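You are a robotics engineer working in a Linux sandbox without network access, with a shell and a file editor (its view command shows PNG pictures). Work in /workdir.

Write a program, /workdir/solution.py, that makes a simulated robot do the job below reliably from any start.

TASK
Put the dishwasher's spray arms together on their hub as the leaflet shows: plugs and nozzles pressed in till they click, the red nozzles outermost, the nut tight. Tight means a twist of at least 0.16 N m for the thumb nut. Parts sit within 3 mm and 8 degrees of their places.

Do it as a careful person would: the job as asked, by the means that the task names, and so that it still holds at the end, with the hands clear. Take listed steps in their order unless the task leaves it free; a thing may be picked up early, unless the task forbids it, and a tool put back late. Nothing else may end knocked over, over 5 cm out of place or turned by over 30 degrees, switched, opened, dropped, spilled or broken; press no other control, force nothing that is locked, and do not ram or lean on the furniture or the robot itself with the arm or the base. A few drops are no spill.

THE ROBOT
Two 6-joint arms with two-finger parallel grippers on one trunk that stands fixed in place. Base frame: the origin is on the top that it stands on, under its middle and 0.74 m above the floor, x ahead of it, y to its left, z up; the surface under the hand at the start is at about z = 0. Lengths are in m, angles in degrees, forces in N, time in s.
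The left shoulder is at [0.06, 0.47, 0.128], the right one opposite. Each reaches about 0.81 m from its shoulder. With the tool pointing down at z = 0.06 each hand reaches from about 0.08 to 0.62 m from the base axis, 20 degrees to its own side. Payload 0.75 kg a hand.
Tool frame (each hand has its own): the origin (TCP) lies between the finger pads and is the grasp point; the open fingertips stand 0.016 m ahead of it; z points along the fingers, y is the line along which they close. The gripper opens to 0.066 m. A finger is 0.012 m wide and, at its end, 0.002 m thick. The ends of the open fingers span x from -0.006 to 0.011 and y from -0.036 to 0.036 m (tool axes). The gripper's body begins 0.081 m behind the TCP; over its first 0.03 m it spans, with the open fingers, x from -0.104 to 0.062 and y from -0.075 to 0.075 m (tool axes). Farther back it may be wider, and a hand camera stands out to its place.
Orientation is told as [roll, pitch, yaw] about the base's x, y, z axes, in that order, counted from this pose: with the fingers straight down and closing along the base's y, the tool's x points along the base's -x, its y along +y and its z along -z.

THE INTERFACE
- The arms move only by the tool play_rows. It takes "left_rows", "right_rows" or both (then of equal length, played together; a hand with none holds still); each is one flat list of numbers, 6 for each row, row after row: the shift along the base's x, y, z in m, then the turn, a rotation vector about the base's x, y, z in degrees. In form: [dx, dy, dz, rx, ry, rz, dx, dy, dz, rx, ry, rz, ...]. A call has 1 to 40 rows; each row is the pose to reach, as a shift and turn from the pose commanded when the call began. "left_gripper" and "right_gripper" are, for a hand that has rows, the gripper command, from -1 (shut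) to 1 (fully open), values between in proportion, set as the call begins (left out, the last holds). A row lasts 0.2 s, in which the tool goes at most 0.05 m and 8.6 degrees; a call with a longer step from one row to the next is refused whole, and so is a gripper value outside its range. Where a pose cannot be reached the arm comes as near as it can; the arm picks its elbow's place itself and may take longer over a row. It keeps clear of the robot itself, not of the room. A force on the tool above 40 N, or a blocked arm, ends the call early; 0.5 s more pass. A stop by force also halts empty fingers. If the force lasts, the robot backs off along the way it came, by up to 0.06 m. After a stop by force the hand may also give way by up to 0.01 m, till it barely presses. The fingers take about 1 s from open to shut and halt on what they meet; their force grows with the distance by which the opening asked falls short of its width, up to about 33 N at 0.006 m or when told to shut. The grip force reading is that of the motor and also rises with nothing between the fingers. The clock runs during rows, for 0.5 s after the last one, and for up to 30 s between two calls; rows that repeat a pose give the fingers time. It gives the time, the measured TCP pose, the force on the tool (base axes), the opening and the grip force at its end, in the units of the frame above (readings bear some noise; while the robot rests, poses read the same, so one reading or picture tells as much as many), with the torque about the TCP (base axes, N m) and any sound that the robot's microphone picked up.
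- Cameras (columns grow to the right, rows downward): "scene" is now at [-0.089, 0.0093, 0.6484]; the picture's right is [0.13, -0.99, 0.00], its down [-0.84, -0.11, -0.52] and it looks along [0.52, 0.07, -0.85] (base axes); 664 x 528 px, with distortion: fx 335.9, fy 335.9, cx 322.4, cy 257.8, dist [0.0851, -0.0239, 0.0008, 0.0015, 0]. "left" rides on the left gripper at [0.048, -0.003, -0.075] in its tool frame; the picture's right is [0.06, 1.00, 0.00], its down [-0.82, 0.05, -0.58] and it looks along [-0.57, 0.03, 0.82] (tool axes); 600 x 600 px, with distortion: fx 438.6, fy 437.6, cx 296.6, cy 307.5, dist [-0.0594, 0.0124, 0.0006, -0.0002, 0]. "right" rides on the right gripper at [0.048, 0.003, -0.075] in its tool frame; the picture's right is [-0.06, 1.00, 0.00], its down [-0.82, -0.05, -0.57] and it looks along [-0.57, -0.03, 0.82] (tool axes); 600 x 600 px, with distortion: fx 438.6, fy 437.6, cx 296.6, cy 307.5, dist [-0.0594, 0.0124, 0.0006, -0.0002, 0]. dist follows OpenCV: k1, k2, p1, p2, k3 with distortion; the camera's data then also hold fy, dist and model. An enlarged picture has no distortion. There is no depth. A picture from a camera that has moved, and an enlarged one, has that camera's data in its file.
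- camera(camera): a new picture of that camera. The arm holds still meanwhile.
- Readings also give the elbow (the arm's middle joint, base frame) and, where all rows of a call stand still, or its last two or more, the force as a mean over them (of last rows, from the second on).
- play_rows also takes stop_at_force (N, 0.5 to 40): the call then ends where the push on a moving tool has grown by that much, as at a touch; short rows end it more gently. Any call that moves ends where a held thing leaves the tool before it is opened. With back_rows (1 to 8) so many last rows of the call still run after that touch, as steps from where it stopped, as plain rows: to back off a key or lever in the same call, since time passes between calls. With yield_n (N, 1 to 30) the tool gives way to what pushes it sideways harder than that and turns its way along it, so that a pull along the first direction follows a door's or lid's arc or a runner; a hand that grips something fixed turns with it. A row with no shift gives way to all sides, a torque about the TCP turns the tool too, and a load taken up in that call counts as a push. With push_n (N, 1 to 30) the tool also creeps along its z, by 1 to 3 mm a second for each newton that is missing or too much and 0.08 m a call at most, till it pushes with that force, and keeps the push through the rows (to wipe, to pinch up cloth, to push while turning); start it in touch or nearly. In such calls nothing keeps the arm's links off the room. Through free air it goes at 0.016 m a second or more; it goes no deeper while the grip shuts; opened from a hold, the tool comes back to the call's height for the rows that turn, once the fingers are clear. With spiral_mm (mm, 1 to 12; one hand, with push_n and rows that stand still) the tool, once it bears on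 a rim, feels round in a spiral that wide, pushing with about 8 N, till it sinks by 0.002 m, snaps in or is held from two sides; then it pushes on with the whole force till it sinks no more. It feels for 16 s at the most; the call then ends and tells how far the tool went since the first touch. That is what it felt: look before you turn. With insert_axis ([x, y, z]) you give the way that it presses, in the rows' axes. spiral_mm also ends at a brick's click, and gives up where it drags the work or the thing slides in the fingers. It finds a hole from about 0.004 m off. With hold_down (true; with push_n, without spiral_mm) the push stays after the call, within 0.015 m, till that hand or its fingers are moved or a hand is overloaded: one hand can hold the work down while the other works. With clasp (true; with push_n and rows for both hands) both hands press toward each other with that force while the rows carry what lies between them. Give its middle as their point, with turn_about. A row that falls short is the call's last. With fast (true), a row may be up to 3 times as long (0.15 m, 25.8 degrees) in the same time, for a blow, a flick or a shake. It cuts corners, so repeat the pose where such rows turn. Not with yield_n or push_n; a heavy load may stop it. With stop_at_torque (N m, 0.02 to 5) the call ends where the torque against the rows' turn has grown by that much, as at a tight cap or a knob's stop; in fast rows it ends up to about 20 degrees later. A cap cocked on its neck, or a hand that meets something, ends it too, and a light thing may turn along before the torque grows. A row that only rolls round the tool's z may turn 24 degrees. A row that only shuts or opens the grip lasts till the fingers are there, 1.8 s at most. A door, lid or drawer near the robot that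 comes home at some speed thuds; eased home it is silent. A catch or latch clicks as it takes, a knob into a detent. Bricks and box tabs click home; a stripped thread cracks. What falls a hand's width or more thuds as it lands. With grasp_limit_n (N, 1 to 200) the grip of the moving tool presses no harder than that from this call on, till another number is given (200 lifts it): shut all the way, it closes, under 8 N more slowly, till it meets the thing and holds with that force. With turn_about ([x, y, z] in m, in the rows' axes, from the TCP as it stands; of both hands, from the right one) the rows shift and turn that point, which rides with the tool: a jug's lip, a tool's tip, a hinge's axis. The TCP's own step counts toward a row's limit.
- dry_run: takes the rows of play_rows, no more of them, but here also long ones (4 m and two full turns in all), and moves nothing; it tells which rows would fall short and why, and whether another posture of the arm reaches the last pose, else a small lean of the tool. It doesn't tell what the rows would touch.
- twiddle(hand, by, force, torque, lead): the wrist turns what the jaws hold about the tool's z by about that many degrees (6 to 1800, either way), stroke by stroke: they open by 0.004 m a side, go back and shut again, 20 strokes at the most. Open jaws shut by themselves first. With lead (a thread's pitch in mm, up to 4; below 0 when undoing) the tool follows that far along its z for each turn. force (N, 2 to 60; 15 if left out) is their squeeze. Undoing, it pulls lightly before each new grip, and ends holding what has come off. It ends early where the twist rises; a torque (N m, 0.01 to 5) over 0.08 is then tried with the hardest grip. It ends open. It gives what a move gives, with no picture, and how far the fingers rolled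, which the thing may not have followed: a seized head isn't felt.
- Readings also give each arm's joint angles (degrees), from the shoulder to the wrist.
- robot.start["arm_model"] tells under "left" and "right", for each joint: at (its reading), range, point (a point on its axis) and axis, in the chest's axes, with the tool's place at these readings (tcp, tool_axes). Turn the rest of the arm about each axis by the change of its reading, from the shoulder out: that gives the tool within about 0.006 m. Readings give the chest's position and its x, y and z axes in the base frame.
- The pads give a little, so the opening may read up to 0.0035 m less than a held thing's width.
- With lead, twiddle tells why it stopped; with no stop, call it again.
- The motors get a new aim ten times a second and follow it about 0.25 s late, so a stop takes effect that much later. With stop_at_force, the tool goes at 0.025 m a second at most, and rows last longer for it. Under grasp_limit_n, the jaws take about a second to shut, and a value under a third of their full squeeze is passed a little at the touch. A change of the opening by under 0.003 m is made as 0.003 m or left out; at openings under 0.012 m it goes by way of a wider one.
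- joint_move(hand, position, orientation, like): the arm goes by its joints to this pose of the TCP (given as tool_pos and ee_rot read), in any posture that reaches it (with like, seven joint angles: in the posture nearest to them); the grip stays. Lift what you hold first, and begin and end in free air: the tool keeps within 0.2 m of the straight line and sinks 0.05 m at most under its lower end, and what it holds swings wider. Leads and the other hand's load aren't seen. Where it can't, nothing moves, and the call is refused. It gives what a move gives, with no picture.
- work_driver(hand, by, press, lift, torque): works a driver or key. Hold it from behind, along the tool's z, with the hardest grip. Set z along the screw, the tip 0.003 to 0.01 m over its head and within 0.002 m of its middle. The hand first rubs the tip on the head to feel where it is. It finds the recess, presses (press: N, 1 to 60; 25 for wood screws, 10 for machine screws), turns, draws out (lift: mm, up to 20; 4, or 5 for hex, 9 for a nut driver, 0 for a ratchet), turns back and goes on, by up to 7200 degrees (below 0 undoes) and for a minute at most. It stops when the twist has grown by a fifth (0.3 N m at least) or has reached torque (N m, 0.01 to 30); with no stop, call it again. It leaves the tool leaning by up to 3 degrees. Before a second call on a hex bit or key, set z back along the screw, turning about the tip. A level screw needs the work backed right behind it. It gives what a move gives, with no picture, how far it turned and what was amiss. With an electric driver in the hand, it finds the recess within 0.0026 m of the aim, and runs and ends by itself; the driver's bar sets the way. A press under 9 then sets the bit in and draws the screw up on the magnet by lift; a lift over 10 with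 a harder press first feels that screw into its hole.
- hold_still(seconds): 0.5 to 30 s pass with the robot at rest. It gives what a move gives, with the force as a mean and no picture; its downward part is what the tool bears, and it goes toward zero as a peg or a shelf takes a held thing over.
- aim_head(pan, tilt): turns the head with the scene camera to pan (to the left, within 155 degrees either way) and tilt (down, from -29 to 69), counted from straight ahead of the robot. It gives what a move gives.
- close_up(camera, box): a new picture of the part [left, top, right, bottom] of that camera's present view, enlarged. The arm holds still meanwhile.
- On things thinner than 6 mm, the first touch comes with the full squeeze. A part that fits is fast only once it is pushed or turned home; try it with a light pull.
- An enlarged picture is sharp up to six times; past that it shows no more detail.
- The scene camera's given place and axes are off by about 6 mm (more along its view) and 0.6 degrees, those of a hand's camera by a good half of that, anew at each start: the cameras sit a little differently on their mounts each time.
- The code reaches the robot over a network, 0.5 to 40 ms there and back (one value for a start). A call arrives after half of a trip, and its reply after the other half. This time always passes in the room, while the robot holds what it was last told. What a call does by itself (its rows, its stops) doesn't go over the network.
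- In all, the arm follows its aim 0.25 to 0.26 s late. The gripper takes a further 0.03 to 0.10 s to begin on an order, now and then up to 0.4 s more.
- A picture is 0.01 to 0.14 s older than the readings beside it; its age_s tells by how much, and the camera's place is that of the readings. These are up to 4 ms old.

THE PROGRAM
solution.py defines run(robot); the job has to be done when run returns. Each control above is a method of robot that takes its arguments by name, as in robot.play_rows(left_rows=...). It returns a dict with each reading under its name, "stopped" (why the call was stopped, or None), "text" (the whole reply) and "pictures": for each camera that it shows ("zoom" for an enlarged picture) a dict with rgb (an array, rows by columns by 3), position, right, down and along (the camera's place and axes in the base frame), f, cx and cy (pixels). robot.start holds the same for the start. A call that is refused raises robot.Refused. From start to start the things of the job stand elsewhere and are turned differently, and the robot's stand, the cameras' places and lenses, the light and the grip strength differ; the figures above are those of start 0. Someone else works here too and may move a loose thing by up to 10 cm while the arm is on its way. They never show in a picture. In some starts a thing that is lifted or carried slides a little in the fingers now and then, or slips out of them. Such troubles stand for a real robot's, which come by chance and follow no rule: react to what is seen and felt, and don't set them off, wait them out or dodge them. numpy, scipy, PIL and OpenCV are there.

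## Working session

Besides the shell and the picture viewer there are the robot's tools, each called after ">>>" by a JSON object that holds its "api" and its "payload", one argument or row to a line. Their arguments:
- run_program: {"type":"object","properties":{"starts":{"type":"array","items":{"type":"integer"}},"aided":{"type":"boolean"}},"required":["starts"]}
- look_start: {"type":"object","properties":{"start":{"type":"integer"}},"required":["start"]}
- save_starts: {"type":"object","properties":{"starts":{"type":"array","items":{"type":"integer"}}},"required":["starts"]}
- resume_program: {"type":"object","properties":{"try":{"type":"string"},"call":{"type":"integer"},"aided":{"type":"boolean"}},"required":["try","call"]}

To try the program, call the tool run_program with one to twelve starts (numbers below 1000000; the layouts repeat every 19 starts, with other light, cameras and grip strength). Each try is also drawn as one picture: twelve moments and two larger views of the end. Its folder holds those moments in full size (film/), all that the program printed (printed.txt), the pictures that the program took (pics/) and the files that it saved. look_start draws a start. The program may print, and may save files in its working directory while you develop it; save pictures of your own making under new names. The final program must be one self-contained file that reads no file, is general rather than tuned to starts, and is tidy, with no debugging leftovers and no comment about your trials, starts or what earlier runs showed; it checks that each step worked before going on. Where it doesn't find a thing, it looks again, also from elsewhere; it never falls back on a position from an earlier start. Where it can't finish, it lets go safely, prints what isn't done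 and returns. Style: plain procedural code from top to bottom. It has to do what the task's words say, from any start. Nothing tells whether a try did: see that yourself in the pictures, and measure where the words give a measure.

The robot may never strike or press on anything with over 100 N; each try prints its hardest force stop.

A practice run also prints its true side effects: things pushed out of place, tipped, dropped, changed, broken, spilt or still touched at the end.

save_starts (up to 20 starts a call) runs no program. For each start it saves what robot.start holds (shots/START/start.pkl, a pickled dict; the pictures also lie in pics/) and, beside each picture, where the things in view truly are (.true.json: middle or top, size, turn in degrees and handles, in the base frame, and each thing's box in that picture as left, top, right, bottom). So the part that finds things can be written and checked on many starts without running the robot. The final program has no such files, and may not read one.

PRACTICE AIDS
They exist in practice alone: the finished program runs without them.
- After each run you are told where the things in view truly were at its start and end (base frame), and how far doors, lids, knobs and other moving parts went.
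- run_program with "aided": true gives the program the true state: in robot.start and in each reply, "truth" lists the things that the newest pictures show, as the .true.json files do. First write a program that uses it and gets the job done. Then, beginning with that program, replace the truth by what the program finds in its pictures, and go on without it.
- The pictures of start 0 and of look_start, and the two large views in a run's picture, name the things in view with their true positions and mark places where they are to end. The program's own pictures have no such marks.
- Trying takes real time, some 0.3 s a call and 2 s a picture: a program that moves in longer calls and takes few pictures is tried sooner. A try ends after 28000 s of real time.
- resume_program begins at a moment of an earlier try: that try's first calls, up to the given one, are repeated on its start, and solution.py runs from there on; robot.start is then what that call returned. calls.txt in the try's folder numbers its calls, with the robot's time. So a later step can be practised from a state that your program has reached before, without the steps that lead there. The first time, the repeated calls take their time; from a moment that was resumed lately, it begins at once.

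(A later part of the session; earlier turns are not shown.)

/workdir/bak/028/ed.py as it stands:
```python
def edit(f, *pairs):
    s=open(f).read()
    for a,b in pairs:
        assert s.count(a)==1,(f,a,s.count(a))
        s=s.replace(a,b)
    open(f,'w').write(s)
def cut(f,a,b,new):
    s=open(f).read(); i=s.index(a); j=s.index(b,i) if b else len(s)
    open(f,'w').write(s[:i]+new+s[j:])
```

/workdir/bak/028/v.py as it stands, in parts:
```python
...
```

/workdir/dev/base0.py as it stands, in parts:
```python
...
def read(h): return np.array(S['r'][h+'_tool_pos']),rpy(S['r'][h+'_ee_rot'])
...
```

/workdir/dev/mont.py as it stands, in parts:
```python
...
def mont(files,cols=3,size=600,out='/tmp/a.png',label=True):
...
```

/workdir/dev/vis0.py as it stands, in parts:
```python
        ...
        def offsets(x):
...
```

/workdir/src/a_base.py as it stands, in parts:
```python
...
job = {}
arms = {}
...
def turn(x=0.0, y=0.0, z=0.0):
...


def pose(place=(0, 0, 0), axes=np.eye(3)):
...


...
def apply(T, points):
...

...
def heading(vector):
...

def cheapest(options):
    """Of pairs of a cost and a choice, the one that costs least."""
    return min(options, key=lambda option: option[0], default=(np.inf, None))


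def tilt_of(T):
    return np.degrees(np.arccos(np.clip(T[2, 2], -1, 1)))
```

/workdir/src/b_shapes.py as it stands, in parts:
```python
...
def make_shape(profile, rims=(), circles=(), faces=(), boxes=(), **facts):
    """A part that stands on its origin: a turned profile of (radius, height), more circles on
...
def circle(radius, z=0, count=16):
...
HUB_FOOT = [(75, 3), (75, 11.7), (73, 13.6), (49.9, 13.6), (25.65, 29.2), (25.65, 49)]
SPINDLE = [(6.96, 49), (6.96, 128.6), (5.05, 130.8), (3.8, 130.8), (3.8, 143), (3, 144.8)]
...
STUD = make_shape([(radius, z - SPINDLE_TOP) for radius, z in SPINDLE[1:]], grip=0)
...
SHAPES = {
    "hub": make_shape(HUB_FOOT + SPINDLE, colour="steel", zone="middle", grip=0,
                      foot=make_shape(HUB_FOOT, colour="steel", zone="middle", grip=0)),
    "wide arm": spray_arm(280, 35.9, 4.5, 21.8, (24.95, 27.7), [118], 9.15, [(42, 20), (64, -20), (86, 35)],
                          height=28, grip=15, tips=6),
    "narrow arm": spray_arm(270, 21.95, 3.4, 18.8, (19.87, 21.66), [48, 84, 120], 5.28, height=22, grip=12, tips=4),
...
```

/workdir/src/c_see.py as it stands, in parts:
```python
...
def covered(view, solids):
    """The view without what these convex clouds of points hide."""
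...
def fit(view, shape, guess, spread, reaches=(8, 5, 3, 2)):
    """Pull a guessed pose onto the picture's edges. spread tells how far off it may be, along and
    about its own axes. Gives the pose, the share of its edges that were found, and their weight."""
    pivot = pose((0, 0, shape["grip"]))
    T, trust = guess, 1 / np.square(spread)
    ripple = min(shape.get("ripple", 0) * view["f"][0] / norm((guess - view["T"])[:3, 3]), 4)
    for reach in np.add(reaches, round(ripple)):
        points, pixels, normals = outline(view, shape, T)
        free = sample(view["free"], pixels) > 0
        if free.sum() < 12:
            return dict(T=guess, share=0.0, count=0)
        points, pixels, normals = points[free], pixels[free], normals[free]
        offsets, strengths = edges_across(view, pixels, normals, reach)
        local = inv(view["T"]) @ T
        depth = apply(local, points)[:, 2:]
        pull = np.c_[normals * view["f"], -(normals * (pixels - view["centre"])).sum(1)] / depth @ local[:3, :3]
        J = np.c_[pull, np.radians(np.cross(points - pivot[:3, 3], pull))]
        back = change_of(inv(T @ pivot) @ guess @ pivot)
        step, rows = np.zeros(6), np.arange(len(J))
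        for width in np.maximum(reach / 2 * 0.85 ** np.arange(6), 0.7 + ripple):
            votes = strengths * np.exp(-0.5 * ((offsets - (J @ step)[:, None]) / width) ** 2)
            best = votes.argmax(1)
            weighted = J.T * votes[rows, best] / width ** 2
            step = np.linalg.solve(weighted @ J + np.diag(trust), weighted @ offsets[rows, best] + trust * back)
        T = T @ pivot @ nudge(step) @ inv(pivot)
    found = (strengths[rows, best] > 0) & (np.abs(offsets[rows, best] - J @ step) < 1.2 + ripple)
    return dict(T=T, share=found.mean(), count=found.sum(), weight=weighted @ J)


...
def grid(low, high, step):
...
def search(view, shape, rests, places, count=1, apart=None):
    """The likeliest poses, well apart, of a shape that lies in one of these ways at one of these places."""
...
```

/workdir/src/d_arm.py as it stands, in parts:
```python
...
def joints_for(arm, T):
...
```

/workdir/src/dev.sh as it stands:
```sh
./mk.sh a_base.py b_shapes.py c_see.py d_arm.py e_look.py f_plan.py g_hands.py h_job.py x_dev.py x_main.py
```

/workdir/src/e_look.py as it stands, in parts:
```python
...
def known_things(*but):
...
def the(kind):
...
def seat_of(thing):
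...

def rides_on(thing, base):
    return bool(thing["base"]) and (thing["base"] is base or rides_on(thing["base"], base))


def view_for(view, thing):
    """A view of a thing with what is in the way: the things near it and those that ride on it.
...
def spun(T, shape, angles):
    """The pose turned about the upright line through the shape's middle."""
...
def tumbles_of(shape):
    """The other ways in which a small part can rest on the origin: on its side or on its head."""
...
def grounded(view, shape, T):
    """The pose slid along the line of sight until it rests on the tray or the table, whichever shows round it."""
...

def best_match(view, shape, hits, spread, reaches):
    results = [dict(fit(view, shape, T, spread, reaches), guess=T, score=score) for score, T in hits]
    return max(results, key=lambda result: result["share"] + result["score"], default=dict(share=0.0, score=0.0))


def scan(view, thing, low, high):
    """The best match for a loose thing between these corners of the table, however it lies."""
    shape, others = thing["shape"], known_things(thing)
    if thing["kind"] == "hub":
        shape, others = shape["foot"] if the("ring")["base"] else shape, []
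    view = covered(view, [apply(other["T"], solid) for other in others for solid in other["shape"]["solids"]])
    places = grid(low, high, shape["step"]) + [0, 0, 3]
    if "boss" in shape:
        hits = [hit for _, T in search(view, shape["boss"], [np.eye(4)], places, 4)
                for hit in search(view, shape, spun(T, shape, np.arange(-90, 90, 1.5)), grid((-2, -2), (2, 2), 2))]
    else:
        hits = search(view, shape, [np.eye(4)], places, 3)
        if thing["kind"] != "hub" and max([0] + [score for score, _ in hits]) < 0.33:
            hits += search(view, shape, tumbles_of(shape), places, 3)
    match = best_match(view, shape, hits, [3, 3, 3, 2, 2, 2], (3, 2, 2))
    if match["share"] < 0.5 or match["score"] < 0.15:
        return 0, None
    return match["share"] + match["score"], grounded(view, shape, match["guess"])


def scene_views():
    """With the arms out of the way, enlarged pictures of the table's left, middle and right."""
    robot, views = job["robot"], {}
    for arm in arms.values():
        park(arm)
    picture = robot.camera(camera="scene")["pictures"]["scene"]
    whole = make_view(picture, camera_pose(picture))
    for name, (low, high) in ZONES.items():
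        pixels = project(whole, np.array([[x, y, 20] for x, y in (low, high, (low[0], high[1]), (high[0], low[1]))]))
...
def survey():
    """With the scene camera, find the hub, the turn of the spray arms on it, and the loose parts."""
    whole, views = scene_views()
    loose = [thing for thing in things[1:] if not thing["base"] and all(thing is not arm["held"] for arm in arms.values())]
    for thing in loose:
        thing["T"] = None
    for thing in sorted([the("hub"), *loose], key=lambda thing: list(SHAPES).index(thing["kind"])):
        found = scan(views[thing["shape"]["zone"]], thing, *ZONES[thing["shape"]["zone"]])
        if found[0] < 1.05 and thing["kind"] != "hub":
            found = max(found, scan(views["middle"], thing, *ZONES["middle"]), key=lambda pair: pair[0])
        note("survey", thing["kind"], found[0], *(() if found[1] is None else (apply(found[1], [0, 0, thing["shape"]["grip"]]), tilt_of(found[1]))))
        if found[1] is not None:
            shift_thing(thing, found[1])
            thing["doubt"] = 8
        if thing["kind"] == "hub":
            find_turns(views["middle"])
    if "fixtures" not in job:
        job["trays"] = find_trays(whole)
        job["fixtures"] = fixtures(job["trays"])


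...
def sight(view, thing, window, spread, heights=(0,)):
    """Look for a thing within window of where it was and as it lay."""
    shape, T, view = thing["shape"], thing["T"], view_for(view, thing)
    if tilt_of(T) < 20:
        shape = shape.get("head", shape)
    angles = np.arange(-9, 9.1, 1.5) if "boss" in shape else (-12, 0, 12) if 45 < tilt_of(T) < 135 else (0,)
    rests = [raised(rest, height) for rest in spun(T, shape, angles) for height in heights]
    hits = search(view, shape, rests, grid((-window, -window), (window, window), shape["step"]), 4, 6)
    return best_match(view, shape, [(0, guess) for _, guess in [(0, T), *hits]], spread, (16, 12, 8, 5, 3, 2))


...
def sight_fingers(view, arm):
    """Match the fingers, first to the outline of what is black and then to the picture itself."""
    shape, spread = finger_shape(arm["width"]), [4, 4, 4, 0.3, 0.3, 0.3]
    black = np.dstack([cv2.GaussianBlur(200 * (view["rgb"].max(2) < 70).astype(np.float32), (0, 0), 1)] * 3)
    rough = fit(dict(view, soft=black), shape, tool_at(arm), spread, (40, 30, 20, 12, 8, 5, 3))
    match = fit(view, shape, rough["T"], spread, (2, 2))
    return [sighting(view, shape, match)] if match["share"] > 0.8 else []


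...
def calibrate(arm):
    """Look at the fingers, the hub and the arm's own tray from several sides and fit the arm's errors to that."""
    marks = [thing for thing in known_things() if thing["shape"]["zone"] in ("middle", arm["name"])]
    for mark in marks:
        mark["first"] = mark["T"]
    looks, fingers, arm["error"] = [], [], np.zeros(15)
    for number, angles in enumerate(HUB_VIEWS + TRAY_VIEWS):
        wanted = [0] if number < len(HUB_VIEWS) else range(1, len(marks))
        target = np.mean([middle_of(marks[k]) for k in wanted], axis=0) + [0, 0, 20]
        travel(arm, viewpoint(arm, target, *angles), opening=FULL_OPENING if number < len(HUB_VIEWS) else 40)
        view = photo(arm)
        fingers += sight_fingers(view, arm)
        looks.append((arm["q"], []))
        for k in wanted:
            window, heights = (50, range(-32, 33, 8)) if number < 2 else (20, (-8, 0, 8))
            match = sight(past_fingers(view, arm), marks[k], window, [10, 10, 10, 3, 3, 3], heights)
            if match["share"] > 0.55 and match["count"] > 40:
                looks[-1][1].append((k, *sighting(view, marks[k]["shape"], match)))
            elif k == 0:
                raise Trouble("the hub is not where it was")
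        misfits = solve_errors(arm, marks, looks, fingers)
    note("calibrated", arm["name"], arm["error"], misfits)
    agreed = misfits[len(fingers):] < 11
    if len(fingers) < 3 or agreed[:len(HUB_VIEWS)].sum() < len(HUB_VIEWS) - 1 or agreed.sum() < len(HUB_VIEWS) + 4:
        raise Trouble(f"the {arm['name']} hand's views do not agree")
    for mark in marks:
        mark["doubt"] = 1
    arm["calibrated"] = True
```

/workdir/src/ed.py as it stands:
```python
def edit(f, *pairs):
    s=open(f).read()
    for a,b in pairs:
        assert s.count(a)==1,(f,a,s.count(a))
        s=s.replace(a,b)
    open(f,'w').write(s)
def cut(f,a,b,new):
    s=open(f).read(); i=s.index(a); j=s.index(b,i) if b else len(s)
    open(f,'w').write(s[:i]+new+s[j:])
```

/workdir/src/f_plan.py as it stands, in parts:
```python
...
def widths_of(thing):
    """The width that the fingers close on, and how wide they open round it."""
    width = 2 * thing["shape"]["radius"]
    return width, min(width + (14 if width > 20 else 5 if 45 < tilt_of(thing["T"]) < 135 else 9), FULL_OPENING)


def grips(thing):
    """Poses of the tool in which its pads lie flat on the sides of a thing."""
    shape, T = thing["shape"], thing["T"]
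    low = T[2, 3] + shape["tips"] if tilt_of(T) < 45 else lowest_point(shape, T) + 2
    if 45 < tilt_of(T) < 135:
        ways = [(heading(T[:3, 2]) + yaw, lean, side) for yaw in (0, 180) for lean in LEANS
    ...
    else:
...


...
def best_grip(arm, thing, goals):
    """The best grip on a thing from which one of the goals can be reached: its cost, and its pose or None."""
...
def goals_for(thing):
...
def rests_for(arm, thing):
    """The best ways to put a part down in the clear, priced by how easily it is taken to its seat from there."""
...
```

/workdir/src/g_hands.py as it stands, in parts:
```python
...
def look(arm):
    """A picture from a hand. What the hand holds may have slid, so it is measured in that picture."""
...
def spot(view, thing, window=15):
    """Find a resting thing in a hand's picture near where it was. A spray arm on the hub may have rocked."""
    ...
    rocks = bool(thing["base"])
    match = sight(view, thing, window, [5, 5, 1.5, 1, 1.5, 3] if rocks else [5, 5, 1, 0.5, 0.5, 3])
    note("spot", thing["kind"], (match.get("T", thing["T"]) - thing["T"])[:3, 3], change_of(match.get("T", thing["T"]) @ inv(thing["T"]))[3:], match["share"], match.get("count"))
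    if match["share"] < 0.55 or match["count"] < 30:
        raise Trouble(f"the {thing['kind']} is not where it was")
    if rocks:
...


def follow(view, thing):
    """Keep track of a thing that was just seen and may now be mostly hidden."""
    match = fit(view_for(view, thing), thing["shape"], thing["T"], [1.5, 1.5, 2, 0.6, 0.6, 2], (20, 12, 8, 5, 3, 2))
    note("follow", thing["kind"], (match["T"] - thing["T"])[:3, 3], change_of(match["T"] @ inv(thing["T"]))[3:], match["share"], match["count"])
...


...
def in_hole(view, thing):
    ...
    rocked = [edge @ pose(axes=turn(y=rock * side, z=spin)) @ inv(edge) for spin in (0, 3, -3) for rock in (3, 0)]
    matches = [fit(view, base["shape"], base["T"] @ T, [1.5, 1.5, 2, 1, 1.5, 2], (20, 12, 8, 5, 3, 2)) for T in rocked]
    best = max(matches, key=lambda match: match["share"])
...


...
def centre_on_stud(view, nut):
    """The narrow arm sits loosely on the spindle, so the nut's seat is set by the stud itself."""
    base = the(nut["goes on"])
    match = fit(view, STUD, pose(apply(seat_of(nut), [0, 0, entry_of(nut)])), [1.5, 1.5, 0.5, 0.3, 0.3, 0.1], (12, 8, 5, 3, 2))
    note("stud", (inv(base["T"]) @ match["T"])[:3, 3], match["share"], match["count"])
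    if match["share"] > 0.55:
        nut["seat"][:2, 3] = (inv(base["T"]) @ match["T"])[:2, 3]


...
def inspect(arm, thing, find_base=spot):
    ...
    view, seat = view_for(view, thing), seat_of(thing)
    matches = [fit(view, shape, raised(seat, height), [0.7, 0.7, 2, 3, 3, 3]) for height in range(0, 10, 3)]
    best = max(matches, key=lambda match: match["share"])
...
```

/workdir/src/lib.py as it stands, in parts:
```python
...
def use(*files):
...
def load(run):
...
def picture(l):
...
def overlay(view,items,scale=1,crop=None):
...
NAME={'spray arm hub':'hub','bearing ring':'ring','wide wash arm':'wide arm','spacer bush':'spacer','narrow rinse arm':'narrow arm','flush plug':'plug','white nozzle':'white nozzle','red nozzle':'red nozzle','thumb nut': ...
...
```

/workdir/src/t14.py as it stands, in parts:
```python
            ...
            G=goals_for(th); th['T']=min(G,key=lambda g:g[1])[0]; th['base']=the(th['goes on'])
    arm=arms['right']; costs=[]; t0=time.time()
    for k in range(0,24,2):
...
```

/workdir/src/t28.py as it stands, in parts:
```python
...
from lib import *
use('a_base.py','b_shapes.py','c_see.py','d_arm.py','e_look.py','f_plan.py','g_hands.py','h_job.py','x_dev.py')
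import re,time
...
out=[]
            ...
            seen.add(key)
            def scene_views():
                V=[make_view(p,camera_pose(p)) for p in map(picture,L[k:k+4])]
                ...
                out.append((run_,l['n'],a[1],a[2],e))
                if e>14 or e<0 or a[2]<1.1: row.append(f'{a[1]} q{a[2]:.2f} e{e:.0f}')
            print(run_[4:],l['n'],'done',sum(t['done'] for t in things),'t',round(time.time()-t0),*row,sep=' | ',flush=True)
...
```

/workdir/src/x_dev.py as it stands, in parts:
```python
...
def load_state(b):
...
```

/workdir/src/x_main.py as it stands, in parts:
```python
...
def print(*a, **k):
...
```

View /tmp/a.png

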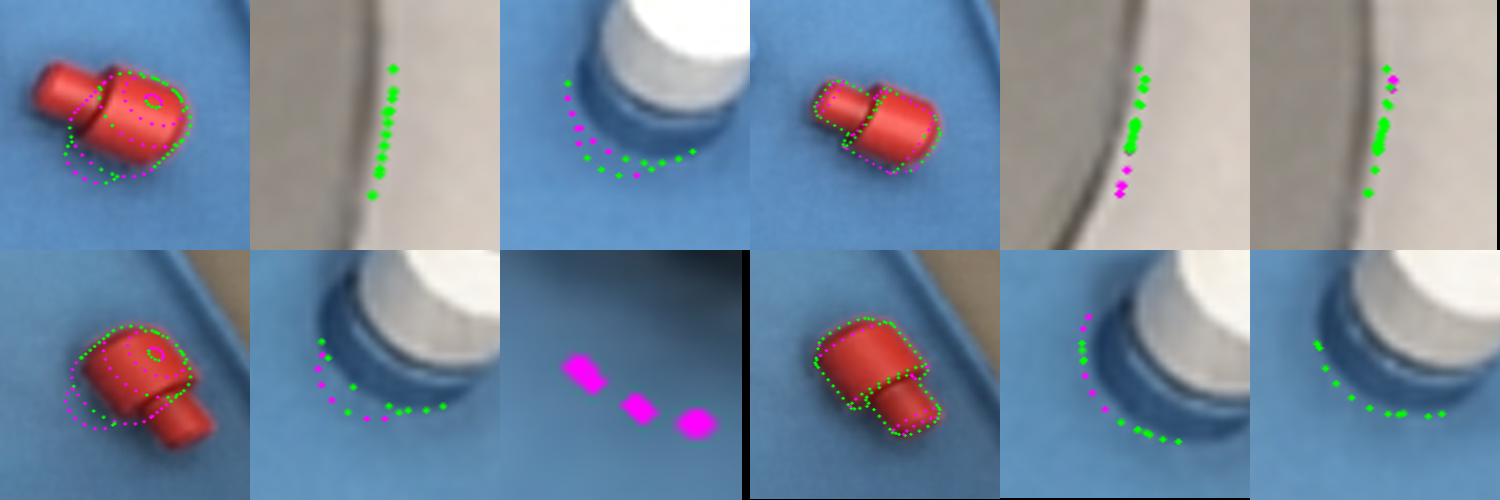

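```bash
cd /workdir/src; grep -n "fit(\|sight(\|best_match(" *_*.py | grep -v "^x_\|^t[0-9]" | cut -c1-190; python3 - <<'E'
from ed import *
edit('c_see.py',('''    """Pull a guessed pose onto the picture's edges. spread tells how far off it may be, along and
    about its own axes. Gives the pose, the share of its edges that were found, and their weight."""
    pivot = pose((0, 0, shape["grip"]))
    T, trust = guess, 1 / np.square(spread)
''','''    """Pull a guessed pose onto the picture's edges. spread tells how far off it may be: sideways, in height,
    in tilt and in turn. Gives the pose, the share of its edges that were found, and their weight."""
    T, pivot = guess, pose((0, 0, shape["grip"]))
    scaled = np.kron(np.eye(2), guess[:3, :3]) / np.repeat(spread, (2, 1, 2, 1))[:, None]
    trust = scaled.T @ scaled
'''),("weighted @ J + np.diag(trust), weighted @ offsets[rows, best] + trust * back","weighted @ J + trust, weighted @ offsets[rows, best] + trust @ back"))
edit('b_shapes.py',('''make_shape(HUB_FOOT + SPINDLE, colour="steel", zone="middle", grip=0,
                      foot=make_shape(HUB_FOOT, colour="steel", zone="middle", grip=0)),''','''make_shape(HUB_FOOT + SPINDLE, colour="steel", zone="middle", grip=0),'''))
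edit('a_base.py',("def cheapest(",'''def on_its_side(T):
    return 45 < tilt_of(T) < 135


def cheapest('''))
s=open('a_base.py').read()
i=s.index('def on_its_side'); j=s.index('def cheapest('); k=s.index('def tilt_of')
open('a_base.py','w').write(s[:i]+s[k:]+'\n\n'+s[i:j]+s[j:k].rstrip()+'\n')
cut('e_look.py','def best_match(','def scene_views(','''def best_match(view, shape, hits, spread, reaches):
    """Fit each hit and keep the best of those with enough edge in sight. A part on its side may rest askew."""
    best = dict(share=0.0, score=0.0)
    for score, T in hits:
        match = fit(view, shape, T, np.maximum(spread, np.multiply((0, 2, 4, 6), on_its_side(T))), reaches)
        if match["count"] >= 25 and match["share"] + score > best["share"] + best["score"]:
            best = dict(match, guess=T, score=score)
    return best


def scan(view, thing, low, high):
    """The best match for a loose thing between these corners of the table, however it lies, and its quality.
    A part that was last handled may be on its seat after all, so that is left out."""
    shape, places = thing["shape"], grid(low, high, thing["shape"]["step"]) + [0, 0, 3]
    if thing["kind"] != "hub":
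        others = known_things(thing) + [dict(other, T=seat_of(other)) for other in things if in_doubt(other)]
        view = covered(view, [apply(other["T"], solid) for other in others for solid in other["shape"]["solids"]])
    elif thing["T"] is not None:
        view = dict(view_for(view, thing), others=[])
    if "boss" in shape:
        hits = [hit for _, T in search(view, shape["boss"], [np.eye(4)], places, 4)
                for hit in search(view, shape, spun(T, shape, np.arange(-90, 90, 1.5)), grid((-2, -2), (2, 2), 2))]
    else:
        hits = search(view, shape, [np.eye(4)], places, 4)
        if thing["kind"] != "hub" and max([0] + [score for score, _ in hits]) < 0.33:
            hits += search(view, shape, tumbles_of(shape), places, 4)
    match = best_match(view, shape, hits, (3, 3, 2, 2), (4, 3, 2, 2))
    if match["share"] < 0.55 or match["score"] < 0.15:
        return 0, None
    return match["share"] + match["score"], grounded(view, shape, match["guess"])


''')
edit('e_look.py',("def rides_on(",'''def in_doubt(thing):
    """Whether a part has been picked up and is now neither in a hand nor known to be on its seat."""
    return "came from" in thing and not thing["base"] and all(thing is not arm["held"] for arm in arms.values())


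def rides_on('''),
('key=lambda thing: list(SHAPES).index(thing["kind"]))','key=lambda thing: (in_doubt(thing), list(SHAPES).index(thing["kind"])))'),
("(-12, 0, 12) if 45 < tilt_of(T) < 135 else","(-12, 0, 12) if on_its_side(T) else"),
("[4, 4, 4, 0.3, 0.3, 0.3]","(4, 4, 0.3, 0.3)"),("[10, 10, 10, 3, 3, 3]","(10, 10, 3, 3)"))
edit('f_plan.py',('5 if 45 < tilt_of(thing["T"]) < 135 else','5 if on_its_side(thing["T"]) else'),("    if 45 < tilt_of(T) < 135:","    if on_its_side(T):"))
edit('g_hands.py',("[2] * 6","(2, 2, 2, 2)"),("[5, 5, 1.5, 1, 1.5, 3] if rocks else [5, 5, 1, 0.5, 0.5, 3]","(5, 1.5, 1.3, 3) if rocks else (5, 1, 0.5, 3)"),
("[1.5, 1.5, 2, 0.6, 0.6, 2]","(1.5, 2, 0.6, 2)"),("[1.5, 1.5, 2, 1, 1.5, 2]","(1.5, 2, 1.3, 2)"),("[1.5, 1.5, 0.5, 0.3, 0.3, 0.1]","(1.5, 0.5, 0.3, 0.1)"),("[0.7, 0.7, 2, 3, 3, 3]","(0.7, 2, 3, 3)"),
('''    if match["share"] < 0.55 or match["count"] < 30:
''','''    if match["share"] < (0.65 if rocks else 0.55):
'''))
E
sed -i 's/e>14/e>30/g; s/<=14/<=30/; s/o\[4\]>14/o[4]>30/; s/a\[2\]<1.1:/a[2]<1.08:/' t28.py; sh dev.sh; (python3 t28.py 026_start{0,1,2,3,4,5} > /tmp/s1.txt 2>&1 & python3 t28.py 026_start{6,7,8,9,10,11} > /tmp/s2.txt 2>&1; wait); cat /tmp/s1.txt /tmp/s2.txt | grep " q\|true\|rror"
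```

```text
b_shapes.py:54:def push_fit(stem, head, rims=(), **facts):
b_shapes.py:92:    "plug": push_fit([(7.6, 0), (9, 1.5), (9, 10.9)], [(13.72, 10.9), (13.72, 22.26), (12.65, 23.9)],
b_shapes.py:94:    "red nozzle": push_fit(*NOZZLE, colour="red", grip=16.5, tips=12.5),
b_shapes.py:95:    "white nozzle": push_fit(*NOZZLE, colour="white", grip=16.5, tips=12.5),
c_see.py:101:def fit(view, shape, guess, spread, reaches=(8, 5, 3, 2)):
e_look.py:92:def best_match(view, shape, hits, spread, reaches):
e_look.py:93:    results = [dict(fit(view, shape, T, spread, reaches), guess=T, score=score) for score, T in hits]
e_look.py:111:    match = best_match(view, shape, hits, [3, 3, 3, 2, 2, 2], (3, 2, 2))
e_look.py:191:def sight(view, thing, window, spread, heights=(0,)):
e_look.py:199:    return best_match(view, shape, [(0, guess) for _, guess in [(0, T), *hits]], spread, (16, 12, 8, 5, 3, 2))
e_look.py:234:    rough = fit(dict(view, soft=black), shape, tool_at(arm), spread, (40, 30, 20, 12, 8, 5, 3))
e_look.py:235:    match = fit(view, shape, rough["T"], spread, (2, 2))
e_look.py:273:            match = sight(past_fingers(view, arm), marks[k], window, [10, 10, 10, 3, 3, 3], heights)
g_hands.py:30:            match = fit(own_view, thing["shape"], tool @ slid(arm, *slide), [2] * 6, (12, 8, 5, 3, 2))
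g_hands.py:45:    match = sight(view, thing, window, [5, 5, 1.5, 1, 1.5, 3] if rocks else [5, 5, 1, 0.5, 0.5, 3])
g_hands.py:56:    match = fit(view_for(view, thing), thing["shape"], thing["T"], [1.5, 1.5, 2, 0.6, 0.6, 2], (20, 12, 8, 5, 3, 2))
g_hands.py:214:    matches = [fit(view, base["shape"], base["T"] @ T, [1.5, 1.5, 2, 1, 1.5, 2], (20, 12, 8, 5, 3, 2)) for T in rocked]
g_hands.py:239:    match = fit(view, STUD, pose(apply(seat_of(nut), [0, 0, entry_of(nut)])), [1.5, 1.5, 0.5, 0.3, 0.3, 0.1], (12, 8, 5, 3, 2))
g_hands.py:281:    matches = [fit(view, shape, raised(seat, height), [0.7, 0.7, 2, 3, 3, 3]) for height in range(0, 10, 3)]
start0 | 280 | done | 5 | t | 4 | hub q1.02 e12 | turn -2/0.36
start1 | 649 | done | 12 | t | 4 | turn 2/0.23 | turn 0/0.31 | red nozzle q1.00 e134
start1 | 699 | done | 13 | t | 3 | turn -2/0.25 | turn 0/0.30 | red nozzle q1.00 e8
start5 | 6 | done | 1 | t | 6 | red nozzle q1.05 e22
start5 | 79 | done | 1 | t | 6 | red nozzle q1.06 e22
hub true [1.02 1.09 1.15] false []
wide arm true [1.27 1.27 1.33] false []
narrow arm true [1.26 1.26 1.32] false []
ring true [1.46 1.46 1.5 ] false []
spacer true [1.36 1.36 1.41] false []
nut true [1.34 1.38 1.44] false []
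plug true [1.22 1.22 1.26] false []
red nozzle true [1.   1.09 1.19] false [1.]
white nozzle true [1.19 1.21 1.27] false []
start6 | 5 | done | 1 | t | 9 | red nozzle q1.01 e21
start6 | 463 | done | 9 | t | 4 | turn 0/0.27 | turn 0/0.27 | red nozzle q0.98 e21
start6 | 479 | done | 9 | t | 5 | turn 0/0.27 | turn 0/0.27 | red nozzle q0.97 e21
start6 | 618 | done | 12 | t | 3 | turn 0/0.23 | turn 0/0.28 | red nozzle q0.98 e21
start6 | 711 | done | 13 | t | 1 | hub q1.02 e12 | turn 0/0.25 | turn 0/0.31
start9 | 668 | done | 12 | t | 2 | turn 2/0.26 | turn 0/0.33 | red nozzle q1.05 e47
hub true [1.02 1.1  1.16] false []
wide arm true [1.29 1.3  1.34] false []
narrow arm true [1.29 1.29 1.34] false []
ring true [1.48 1.48 1.52] false []
spacer true [1.37 1.38 1.42] false []
nut true [1.39 1.4  1.44] false []
plug true [1.16 1.17 1.25] false []
red nozzle true [0.97 1.01 1.21] false [1.05]
white nozzle true [1.18 1.2  1.25] false []
```

```bash
cd /workdir/src; python3 v.py -p 026_start1 651 702 026_start9 670; sed -n '/\[59[0-9]\]/,$p' ../runs/026_start1/notes.txt | grep -v "survey\|settle\|turn\|hold" | cut -c1-150 | head -40; tail -40 ../runs/026_start9/notes.txt | grep -v "survey\|settle\|turn" | cut -c1-150
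```

```text
    [591] spot narrow arm [ 7.91 -4.52 -1.03] [-0.    0.2   0.14] 0.51 47
Trying again, as the narrow arm is not where it was.
    [591] == trouble: call 591 t 960.6
    [598] spot narrow arm [ 3.11 -1.72 -0.49] [-0.13 -0.02  0.06] 0.59 46
    [603] follow narrow arm [-3.17  2.12  1.4 ] [-0.32 -0.21 -0.22] 0.84 32
    [603] lined up 4.36 -2.1
    [605] follow narrow arm [-0.34 -0.14  1.4 ] [-0.18 -0.2  -0.12] 0.83 30
    [605] lined up 0.36 -3.76
    [610] follow narrow arm [ 0.38  0.09 -1.21] [-0.09  0.22  0.05] 0.88 36
    [610] lined up 0.35 0.92
    [613] in hole red nozzle 119 [0.23 2.49 8.15] [-0.74  0.2  -1.86 -0.73  1.93 -0.69] 0.83 40
    [616] spot narrow arm [ 2.44 -2.6  -0.81] [ 0.01  0.31 -0.1 ] 0.6 48
    [620] follow narrow arm [-2.86  2.81 -0.5 ] [-0.04  0.19 -0.14] 0.84 32
    [620] lined up 3.41 0.47
    [622] follow narrow arm [-0.51 -0.12  0.87] [-0.34 -0.21 -0.24] 0.9 36
    [622] lined up 0.52 -0.23
    [625] in hole red nozzle 119 [ 1.46  3.18 -2.7 ] [-0.3  -0.11  1.01 -0.2  -1.01 -0.96] 0.84 27
    [628] spot narrow arm [ 6.09 -3.73 -0.82] [-0.01  0.09  0.53] 0.57 51
    [631] follow narrow arm [ 0.67  0.48 -0.47] [-0.01  0.12 -0.18] 0.66 27
    [631] lined up 0.28 0.41
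    [634] in hole red nozzle 119 [-0.57  1.26  5.36] [ 0.53  0.07 -1.37 -0.54 -0.03 -0.57] 0.66 25
    [635] press 8 [-0.02  0.02  0.02] [1.5, 2.0, 6.6] 15.6
    [636] press 12 [-0.01  0.25 -0.38] [2.3, 3.8, 10.6] 15.6
    [637] press 16 [-0.12  0.03 -0.78] [-3.2, -4.5, 10.0] 15.6
    [638] press 20 [ 0.07  0.3  -1.07] [2.7, 3.4, 18.4] 15.6
    [639] press 24 [-1.03 -1.87 -1.69] [-4.8, -3.7, 15.6] 15.6
    [640] press 28 [-0.13 -0.78 -7.6 ] [-5.4, -7.7, 21.3] 15.6
    [646] spot narrow arm [16.24 -8.57  0.3 ] [ 0.15 -0.3   1.28] 0.34 39
Trying again, as the narrow arm is not where it was.
    [646] == trouble: call 646 t 1038.9
    [652] grip red nozzle right 8.56 (np.float64(44.0), array([ -33.74,   17.21,  122.59,   21.87,   81.44, -161.35]))
    [654] spot red nozzle [ 3.29  7.92 -0.05] [-0.36  0.16 10.26] 0.94 84
    [656] spot red nozzle [-0.23  0.72 -0.23] [ 0.21 -0.08 -0.93] 0.95 79
    [659] width 15.2 16.94 [-0.18  0.4   0.2 ]
    [662] spot narrow arm [-1.75  1.27  0.26] [ 0.09 -0.25  0.35] 0.84 78
    [663] ['heard: thud']
    [668] follow narrow arm [ 0.52 -0.29  0.28] [0.27 0.45 0.19] 0.9 55
    [668] lined up 0.49 0.66
    [671] in hole red nozzle 120 [ 0.01 -0.03  6.14] [ 0.03 -0.4  -1.05 -0.95  2.26 -0.39] 0.81 35
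    [676] spot narrow arm [ 0.46 -0.16 -0.34] [-0.08  0.04 -1.13] 0.98 45
    [944] grip red nozzle right 5.51 (np.float64(24.0), array([-25.75,  25.14,  96.21,  -3.47,  81.22,   1.59]))
    [946] spot red nozzle [-3.81  1.17 -0.91] [-0.43  0.07  0.  ] 1.0 74
    [948] spot red nozzle [-0.    0.34 -0.06] [ 0.03 -0.03  0.  ] 1.0 53
    [952] width 15.6 16.94 [-0.46 -0.19 -0.71]
    [955] hold [-0.66  0.05  2.07 -0.08 -0.13 -0.03] 1.0 43 (0, 0, 0, 0, 0, 0)
    [955] spot narrow arm [ 2.79  0.3  -0.  ] [-0.22  0.17 -0.26] 0.7 48
    [960] hold [-0.02 -0.02  0.01 -0.18  0.14 -0.08] 1.0 43 (0, 0, 0, 0, 0, 0)
    [960] follow narrow arm [ 0.27  0.69 -0.53] [-0.09  0.03  0.42] 0.12 3
    [960] lined up 0.17 -1.15
    [963] hold [ 0.03 -0.02  0.05  0.   -0.35  0.  ] 1.0 43 (0, 0, 0, 0, 0, 0)
    [963] in hole red nozzle 120 [-1.65  5.52  1.23] [ 0.15  0.99  0.63  0.06  3.4  -2.46] 0.28 9
    [966] hold [-0.01  0.03  0.02  0.15 -0.    0.07] 0.98 42 (0, 0, 0, 0, 0, 0)
    [966] spot narrow arm [ 3.24 -0.67 -0.21] [-0.04  0.06 -5.73] 0.33 30
Trying again, as the narrow arm is not where it was.
    [966] == trouble: call 966 t 1581.0
    [973] hold [ 0.    0.04 -0.2   0.34  0.2   0.15] 1.0 43 (0, 0, 0, 0, 0, 0)
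    [973] spot narrow arm [ 2.44  1.37 -1.11] [-0.51  0.23  0.3 ] 0.7 40
    [978] hold [-0.    0.03 -0.06  0.27  0.27  0.12] 1.0 43 (0, 0, 0, 0, 0, 0)
    [978] follow narrow arm [-0.49 -0.29 -1.24] [-0.18  0.11 -0.66] 0.17 4
    [978] lined up 0.22 -1.6
    [981] hold [ 0.04  0.03 -0.15  0.19  0.28  0.09] 1.0 30 (0, 0, 0, 0, 0, 0)
    [981] in hole red nozzle 120 [ -3.42  -6.75 -14.51] [-0.37 -0.44  0.31 -0.02 -0.39  2.15] 0.2 8
    [984] hold [-0.14 -0.02  0.28 -0.24 -0.2  -0.11] 1.0 43 (0, 0, 0, 0, 0, 0)
    [984] spot narrow arm [-2.59  1.86 -0.77] [-0.75  0.17  8.9 ] 0.34 31
Trying again, as the narrow arm is not where it was.
    [984] == trouble: call 984 t 1613.6
Giving up: the tries are used up.
    [987] hold [-1.02 -0.04  3.3  -0.23  0.23 -0.1 ] 1.0 43 (0, 0, 0, 0, 0, 0)
Not fitted: red nozzle, red nozzle
calls 993 sim 1637.7 real 3402
```

View /tmp/a.png

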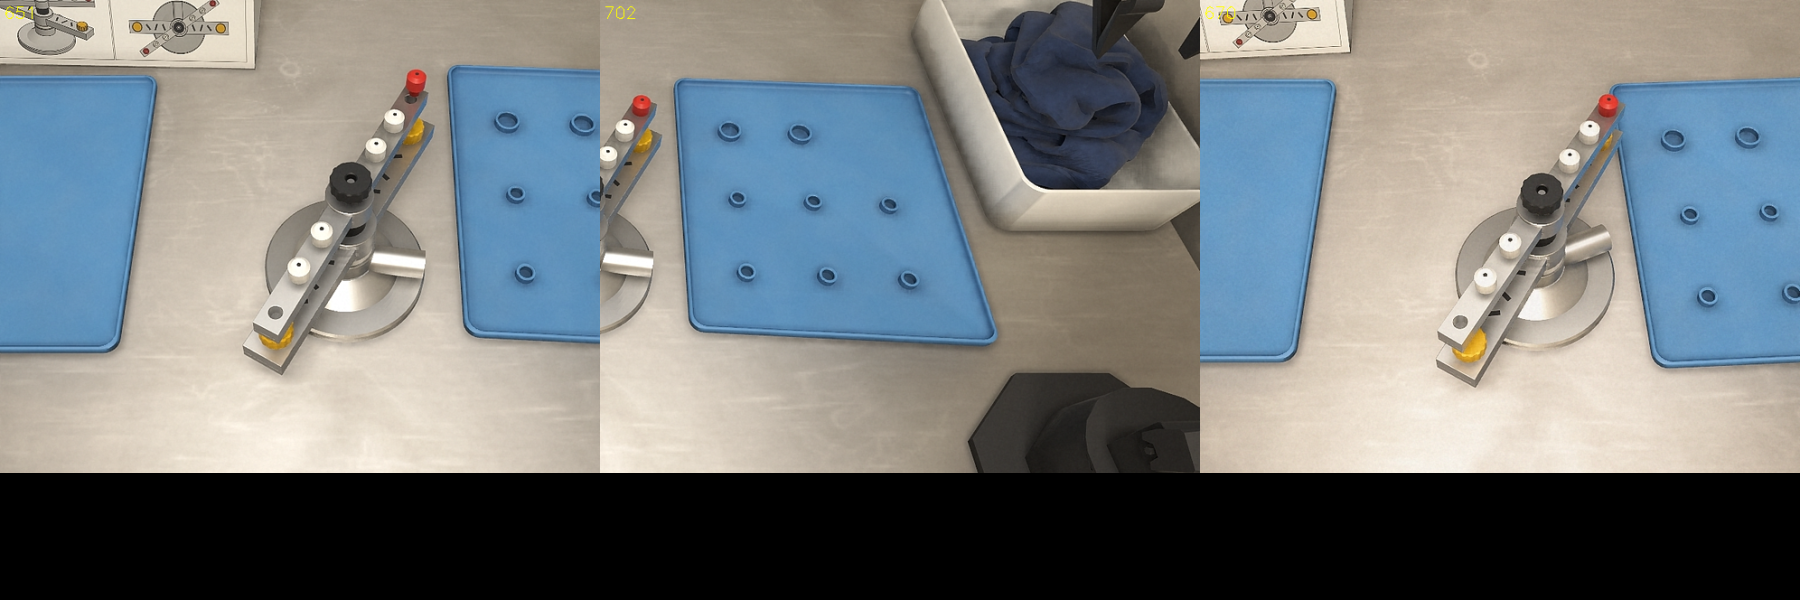

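```bash
cd /workdir/src; python3 - <<'E'
from ed import *
edit('e_look.py',('''        others = known_things(thing) + [dict(other, T=seat_of(other)) for other in things if in_doubt(other)]
''','''        others = known_things(thing) + [dict(other, T=pose(shift) @ seat_of(other)) for other in things
                                        if in_doubt(other) for shift in circle(9, count=6)]
'''))
E
sh dev.sh; cat > t30.py <<'E'
"""stud fits on logged nut peeks"""
import sys; sys.path.insert(0,'/workdir/src')
from lib import *
use('a_base.py','b_shapes.py','c_see.py','d_arm.py','e_look.py','f_plan.py','g_hands.py','h_job.py','x_dev.py')
import re
last=[None]
def note(*a): last[0]=a
ims=[]
for run_ in sys.argv[1:]:
    st,L=load(run_); byn={l['n']:l for l in L}
    for m in re.finditer(r'\[(\d+)\] nut seat (.*)',open(f'/workdir/runs/{run_}/notes.txt').read()):
        l=byn[int(m.group(1))]; load_state(l['state']); arm=arms[l['kw']['camera']]
        class R:
            def camera(s,camera): return {'pictures':{camera:picture(l)}}
        job['robot']=R(); v=look(arm); nut=the('nut'); nut['seat'][:2,3]=0
        spot(v,the('narrow arm')); centre_on_stud(v,nut)
        t={NAME.get(x['name']):x for x in l['reply']['truth']}
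        d=apply(inv(the('narrow arm')['T']),the('narrow arm')['T'][:3,3]+1000*(np.array(t['hub']['centre'])-t['narrow arm']['centre']))[:2]
        print(run_,m.group(1),'old',m.group(2),'new',*last[0][1:],'true',d)
        ims.append(overlay(v,[(STUD,the('narrow arm')['T']@pose(last[0][1]))],3,2.2))
mont(ims[:18],6,250)
E
python3 t30.py 026_start{0,1,2,3,4,6,7,8,9,10,11}
```

```text
026_start0 418 old [-0.46 -0.71 25.  ] new [ 0.62 -0.82 39.06] 0.75 57 true [-0.35  0.43]
026_start1 336 old [-0.54 -1.97 25.  ] new [ 0.74 -0.27 38.99] 0.9090909090909091 70 true [-0.38  0.35]
026_start1 346 old [ 0.77 -0.32 25.  ] new [ 0.83 -0.31 38.83] 0.9102564102564102 71 true [-0.55  0.38]
026_start2 231 old [ 0.43  0.33 25.  ] new [ 0.33 -0.26 39.27] 0.8666666666666667 65 true [-0.06  0.41]
026_start3 434 old [-0.28 -2.22 25.  ] new [-0.15 -0.65 38.93] 0.5641025641025641 44 true [ 0.09 -0.17]
026_start3 444 old [ 0.17 -3.16 25.  ] new [ 0.85 -0.75 39.09] 0.8311688311688312 64 true [-0.   -0.27]
026_start3 459 old [-0.56 -3.03 25.  ] new [ 0.88 -0.7  38.99] 0.9230769230769231 72 true [-0.08 -0.29]
026_start3 472 old [ 0.25 -3.08 25.  ] new [ 0.87 -0.73 38.98] 0.9230769230769231 72 true [-0.06 -0.3 ]
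026_start3 488 old [-0.41 -2.75 25.  ] new [ 0.92 -0.71 38.92] 0.9102564102564102 71 true [-0.05 -0.32]
026_start4 310 old [ 0.45 -0.04 25.  ] new [ 0.76 -0.59 39.15] 0.9210526315789473 70 true [0.08 0.41]
026_start4 323 old [ 0.58 -0.25 25.  ] new [ 0.59 -0.33 38.84] 0.8461538461538461 66 true [-0.47  0.05]
026_start6 259 old [-0.24 -1.79 25.  ] new [ 0.92 -0.32 38.96] 0.8205128205128205 64 true [-0.18  0.32]
026_start6 269 old [-0.18 -2.24 25.  ] new [ 0.94 -0.32 39.12] 0.9466666666666667 71 true [-0.27  0.29]
026_start6 279 old [-0.23 -2.23 25.  ] new [ 0.95 -0.31 38.96] 0.88 66 true [-0.29  0.3 ]
026_start6 289 old [-0.15 -2.3  25.  ] new [ 0.92 -0.32 39.  ] 0.922077922077922 71 true [-0.24  0.33]
026_start6 303 old [-0.18 -2.22 25.  ] new [ 1.02 -0.32 39.09] 0.9054054054054054 67 true [-0.35  0.29]
026_start6 313 old [ 1.85 -0.26 25.  ] new [ 1.02 -0.38 39.11] 0.922077922077922 71 true [-0.41  0.38]
026_start7 436 old [ 0.79 -0.3  25.  ] new [ 0.85 -0.68 38.97] 0.8961038961038961 69 true [ 0.08 -0.4 ]
026_start9 343 old [ 0.6  -0.32 25.  ] new [ 0.58 -0.47 39.07] 0.9210526315789473 70 true [0.69 0.91]
026_start10 284 old [ 0.54 -0.68 25.  ] new [ 0.56 -0.76 38.91] 0.9078947368421053 69 true [-0.54  0.31]
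026_start11 432 old [-0.44 -1.96 25.  ] new [ 0.52 -0.31 38.96] 0.8846153846153846 69 true [-0.92  1.29]
026_start11 442 old [-0.31 -2.51 25.  ] new [ 0.56 -0.25 38.84] 0.7948717948717948 62 true [-1.01  1.22]
026_start11 454 old [-0.23 -2.81 25.  ] new [ 0.57 -0.24 38.92] 0.8333333333333334 65 true [-1.06  1.24]
026_start11 464 old [-0.29 -2.76 25.  ] new [ 0.54 -0.25 38.9 ] 0.8441558441558441 65 true [-1.01  1.21]
026_start11 475 old [ 1.37  0.94 25.  ] new [ 0.52 -0.22 38.91] 0.8181818181818182 63 true [-0.96  1.1 ]
026_start11 488 old [ 1.24  1.72 25.  ] new [ 0.54 -0.28 39.02] 0.8076923076923077 63 true [-0.99  1.31]
026_start11 498 old [ 1.27  1.93 25.  ] new [-0.17  0.13 38.7 ] 0.7948717948717948 62 true [-0.39  0.73]
026_start11 514 old [ 0.01  0.08 25.  ] new [ 0.18  0.08 38.73] 0.8181818181818182 63 true [-1.2   0.69]
```

View /tmp/a.png

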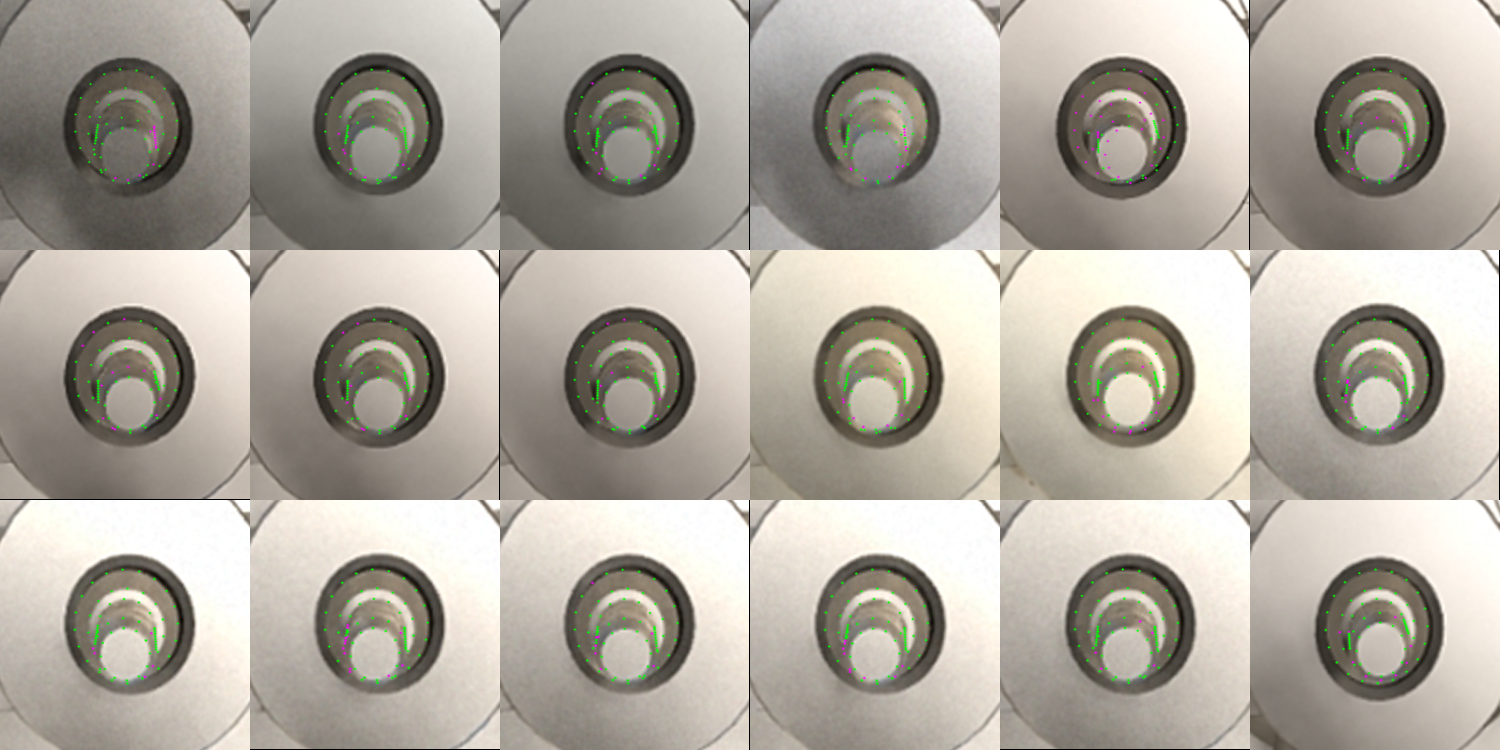

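```bash
cd /workdir/src; sed -i 's/    if match\["share"\] > 0.55:\n        nut/XX/' g_hands.py; python3 - <<'E'
from ed import *
edit('g_hands.py',('''    if match["share"] > 0.55:
        nut''','''    if match["share"] > 0.7:
        nut'''))
s=open('t14.py').read()
i=s.index("    arm=arms['right']; costs")
s=s[:i].replace("c0=c\n","c0=c; yaw=t['yaw']+180\n")+'''    arm=arms['right']; t0=time.time()
    def clears_own_base(arm,T): return norm((apply(T,[0,0,-80])-arm['shoulder'])[:2])>165
    row=[]
    for d in (-8,0,8):
        ly['T']=pose(c0*[1,1,0]+[0,0,round(c0[2]-9)],turn(z=yaw+d))@tumbles_of(ly['shape'])[0]; c,g=best_grip(arm,ly,goals_for(ly))
        if g is None:
            rests=rests_for(arm,ly); c,g=best_grip(arm,ly,rests); row.append('via')
        row+=[round(c,1)]+([] if g is None else [f'(lean {heading([-g[2,2],-g[2,0]]):.0f} side {np.degrees(np.arcsin(g[2,1])):.0f} q5 {joints_for(arm,g)[5]:.0f})'])
    print(s,c0[:2].round(),*row,'t',round(time.time()-t0),flush=True)
'''
open('t14.py','w').write(s)
E
sh dev.sh; (python3 t14.py 0 1 2 3 4 5 6 7 8 9 > /tmp/s1.txt 2>&1 & python3 t14.py 10 11 12 13 14 15 16 17 18 > /tmp/s2.txt 2>&1; wait); cat /tmp/s1.txt /tmp/s2.txt
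```

```text
Traceback (most recent call last):
  File "/workdir/src/t14.py", line 24, in <module>
    G=goals_for(th); th['T']=min(G,key=lambda g:g[1])[0]; th['base']=the(th['goes on'])
                             ~~~^^^^^^^^^^^^^^^^^^^^^
TypeError: '<' not supported between instances of 'NoneType' and 'NoneType'
Traceback (most recent call last):
  File "/workdir/src/t14.py", line 24, in <module>
    G=goals_for(th); th['T']=min(G,key=lambda g:g[1])[0]; th['base']=the(th['goes on'])
                             ~~~^^^^^^^^^^^^^^^^^^^^^
TypeError: '<' not supported between instances of 'NoneType' and 'NoneType'
```

```bash
cd /workdir/src; sed -i "s/th\['T'\]=min(G,key=lambda g:g\[1\])\[0\]/th['T']=min(G,key=lambda g:seat_cost(th,g[0],pose(axes=DOWN)))[0]/" t14.py; (python3 t14.py 0 1 2 3 4 5 6 7 8 9 > /tmp/s1.txt 2>&1 & python3 t14.py 10 11 12 13 14 15 16 17 18 > /tmp/s2.txt 2>&1; wait); cat /tmp/s1.txt /tmp/s2.txt
```

```text
0 [ 261. -369.] via 6.3 (lean -0 side -24 q5 -59) 19.2 (lean 35 side 24 q5 144) 16.9 (lean 35 side 24 q5 147) t 6
1 [ 272. -410.] 8.7 (lean 44 side 0 q5 -163) 8.7 (lean 44 side 0 q5 -160) 8.7 (lean 44 side 0 q5 -158) t 0
2 [ 249. -408.] 8.7 (lean 44 side 0 q5 -163) 8.7 (lean 44 side 0 q5 -160) 8.7 (lean 44 side 0 q5 -158) t 0
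3 [ 272. -380.] 10.8 (lean 44 side -12 q5 -136) 11.0 (lean 35 side -12 q5 -126) 17.6 (lean 35 side -24 q5 -113) t 0
4 [ 173. -379.] 11.3 (lean 35 side -12 q5 -159) 11.3 (lean 35 side -12 q5 -157) 19.3 (lean 35 side -24 q5 -141) t 0
5 [ 274. -430.] via 4.5 (lean -0 side 0 q5 132) via 4.6 (lean -0 side 0 q5 140) via 4.7 (lean -0 side 0 q5 148) t 14
6 [ 248. -508.] via 4.2 (lean -0 side -12 q5 -4) via 4.3 (lean -12 side -12 q5 0) 11.5 (lean 44 side 0 q5 -167) t 10
7 [ 244. -406.] via 6.9 (lean 12 side 0 q5 150) via 8.0 (lean 12 side 24 q5 128) via 10.4 (lean 12 side 24 q5 132) t 18
8 [ 256. -485.] 12.5 (lean 44 side 0 q5 -164) 11.4 (lean 44 side 0 q5 -162) 10.8 (lean 44 side 0 q5 -159) t 0
9 [ 214. -349.] 9.3 (lean 44 side -12 q5 -143) 11.7 (lean 44 side -12 q5 -141) 17.7 (lean 35 side -24 q5 -121) t 0
10 [ 239. -503.] 9.6 (lean 44 side -12 q5 -138) 11.0 (lean 35 side -12 q5 -127) 17.6 (lean 35 side -24 q5 -115) t 0
11 [ 265. -498.] 10.4 (lean 44 side 0 q5 145) 12.2 (lean 44 side 0 q5 147) 9.9 (lean 44 side -12 q5 165) t 0
12 [ 191. -337.] 9.0 (lean 44 side -12 q5 -157) 9.0 (lean 44 side -12 q5 -154) 9.0 (lean 44 side -12 q5 -152) t 0
13 [ 235. -383.] 9.4 (lean 44 side 12 q5 131) 14.3 (lean 44 side 0 q5 146) 13.7 (lean 44 side 0 q5 148) t 0
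14 [ 229. -577.] via 6.5 (lean -24 side -24 q5 -2) via 5.3 (lean -12 side -12 q5 43) 21.6 (lean 44 side 12 q5 -169) t 10
15 [ 224. -303.] 12.8 (lean 35 side -12 q5 -160) 11.2 (lean 44 side -12 q5 -158) 10.0 (lean 44 side 0 q5 -166) t 0
16 [ 246. -334.] 8.8 (lean 44 side -12 q5 -142) 9.8 (lean 44 side -12 q5 -140) 11.0 (lean 35 side -12 q5 -131) t 0
17 [ 180. -423.] 21.0 (lean 44 side -12 q5 -154) 22.9 (lean 35 side -24 q5 -135) 23.5 (lean 35 side -24 q5 -133) t 0
18 [ 167. -400.] 11.3 (lean 35 side -12 q5 -158) 17.9 (lean 44 side -12 q5 -158) 19.3 (lean 35 side -24 q5 -140) t 0
```

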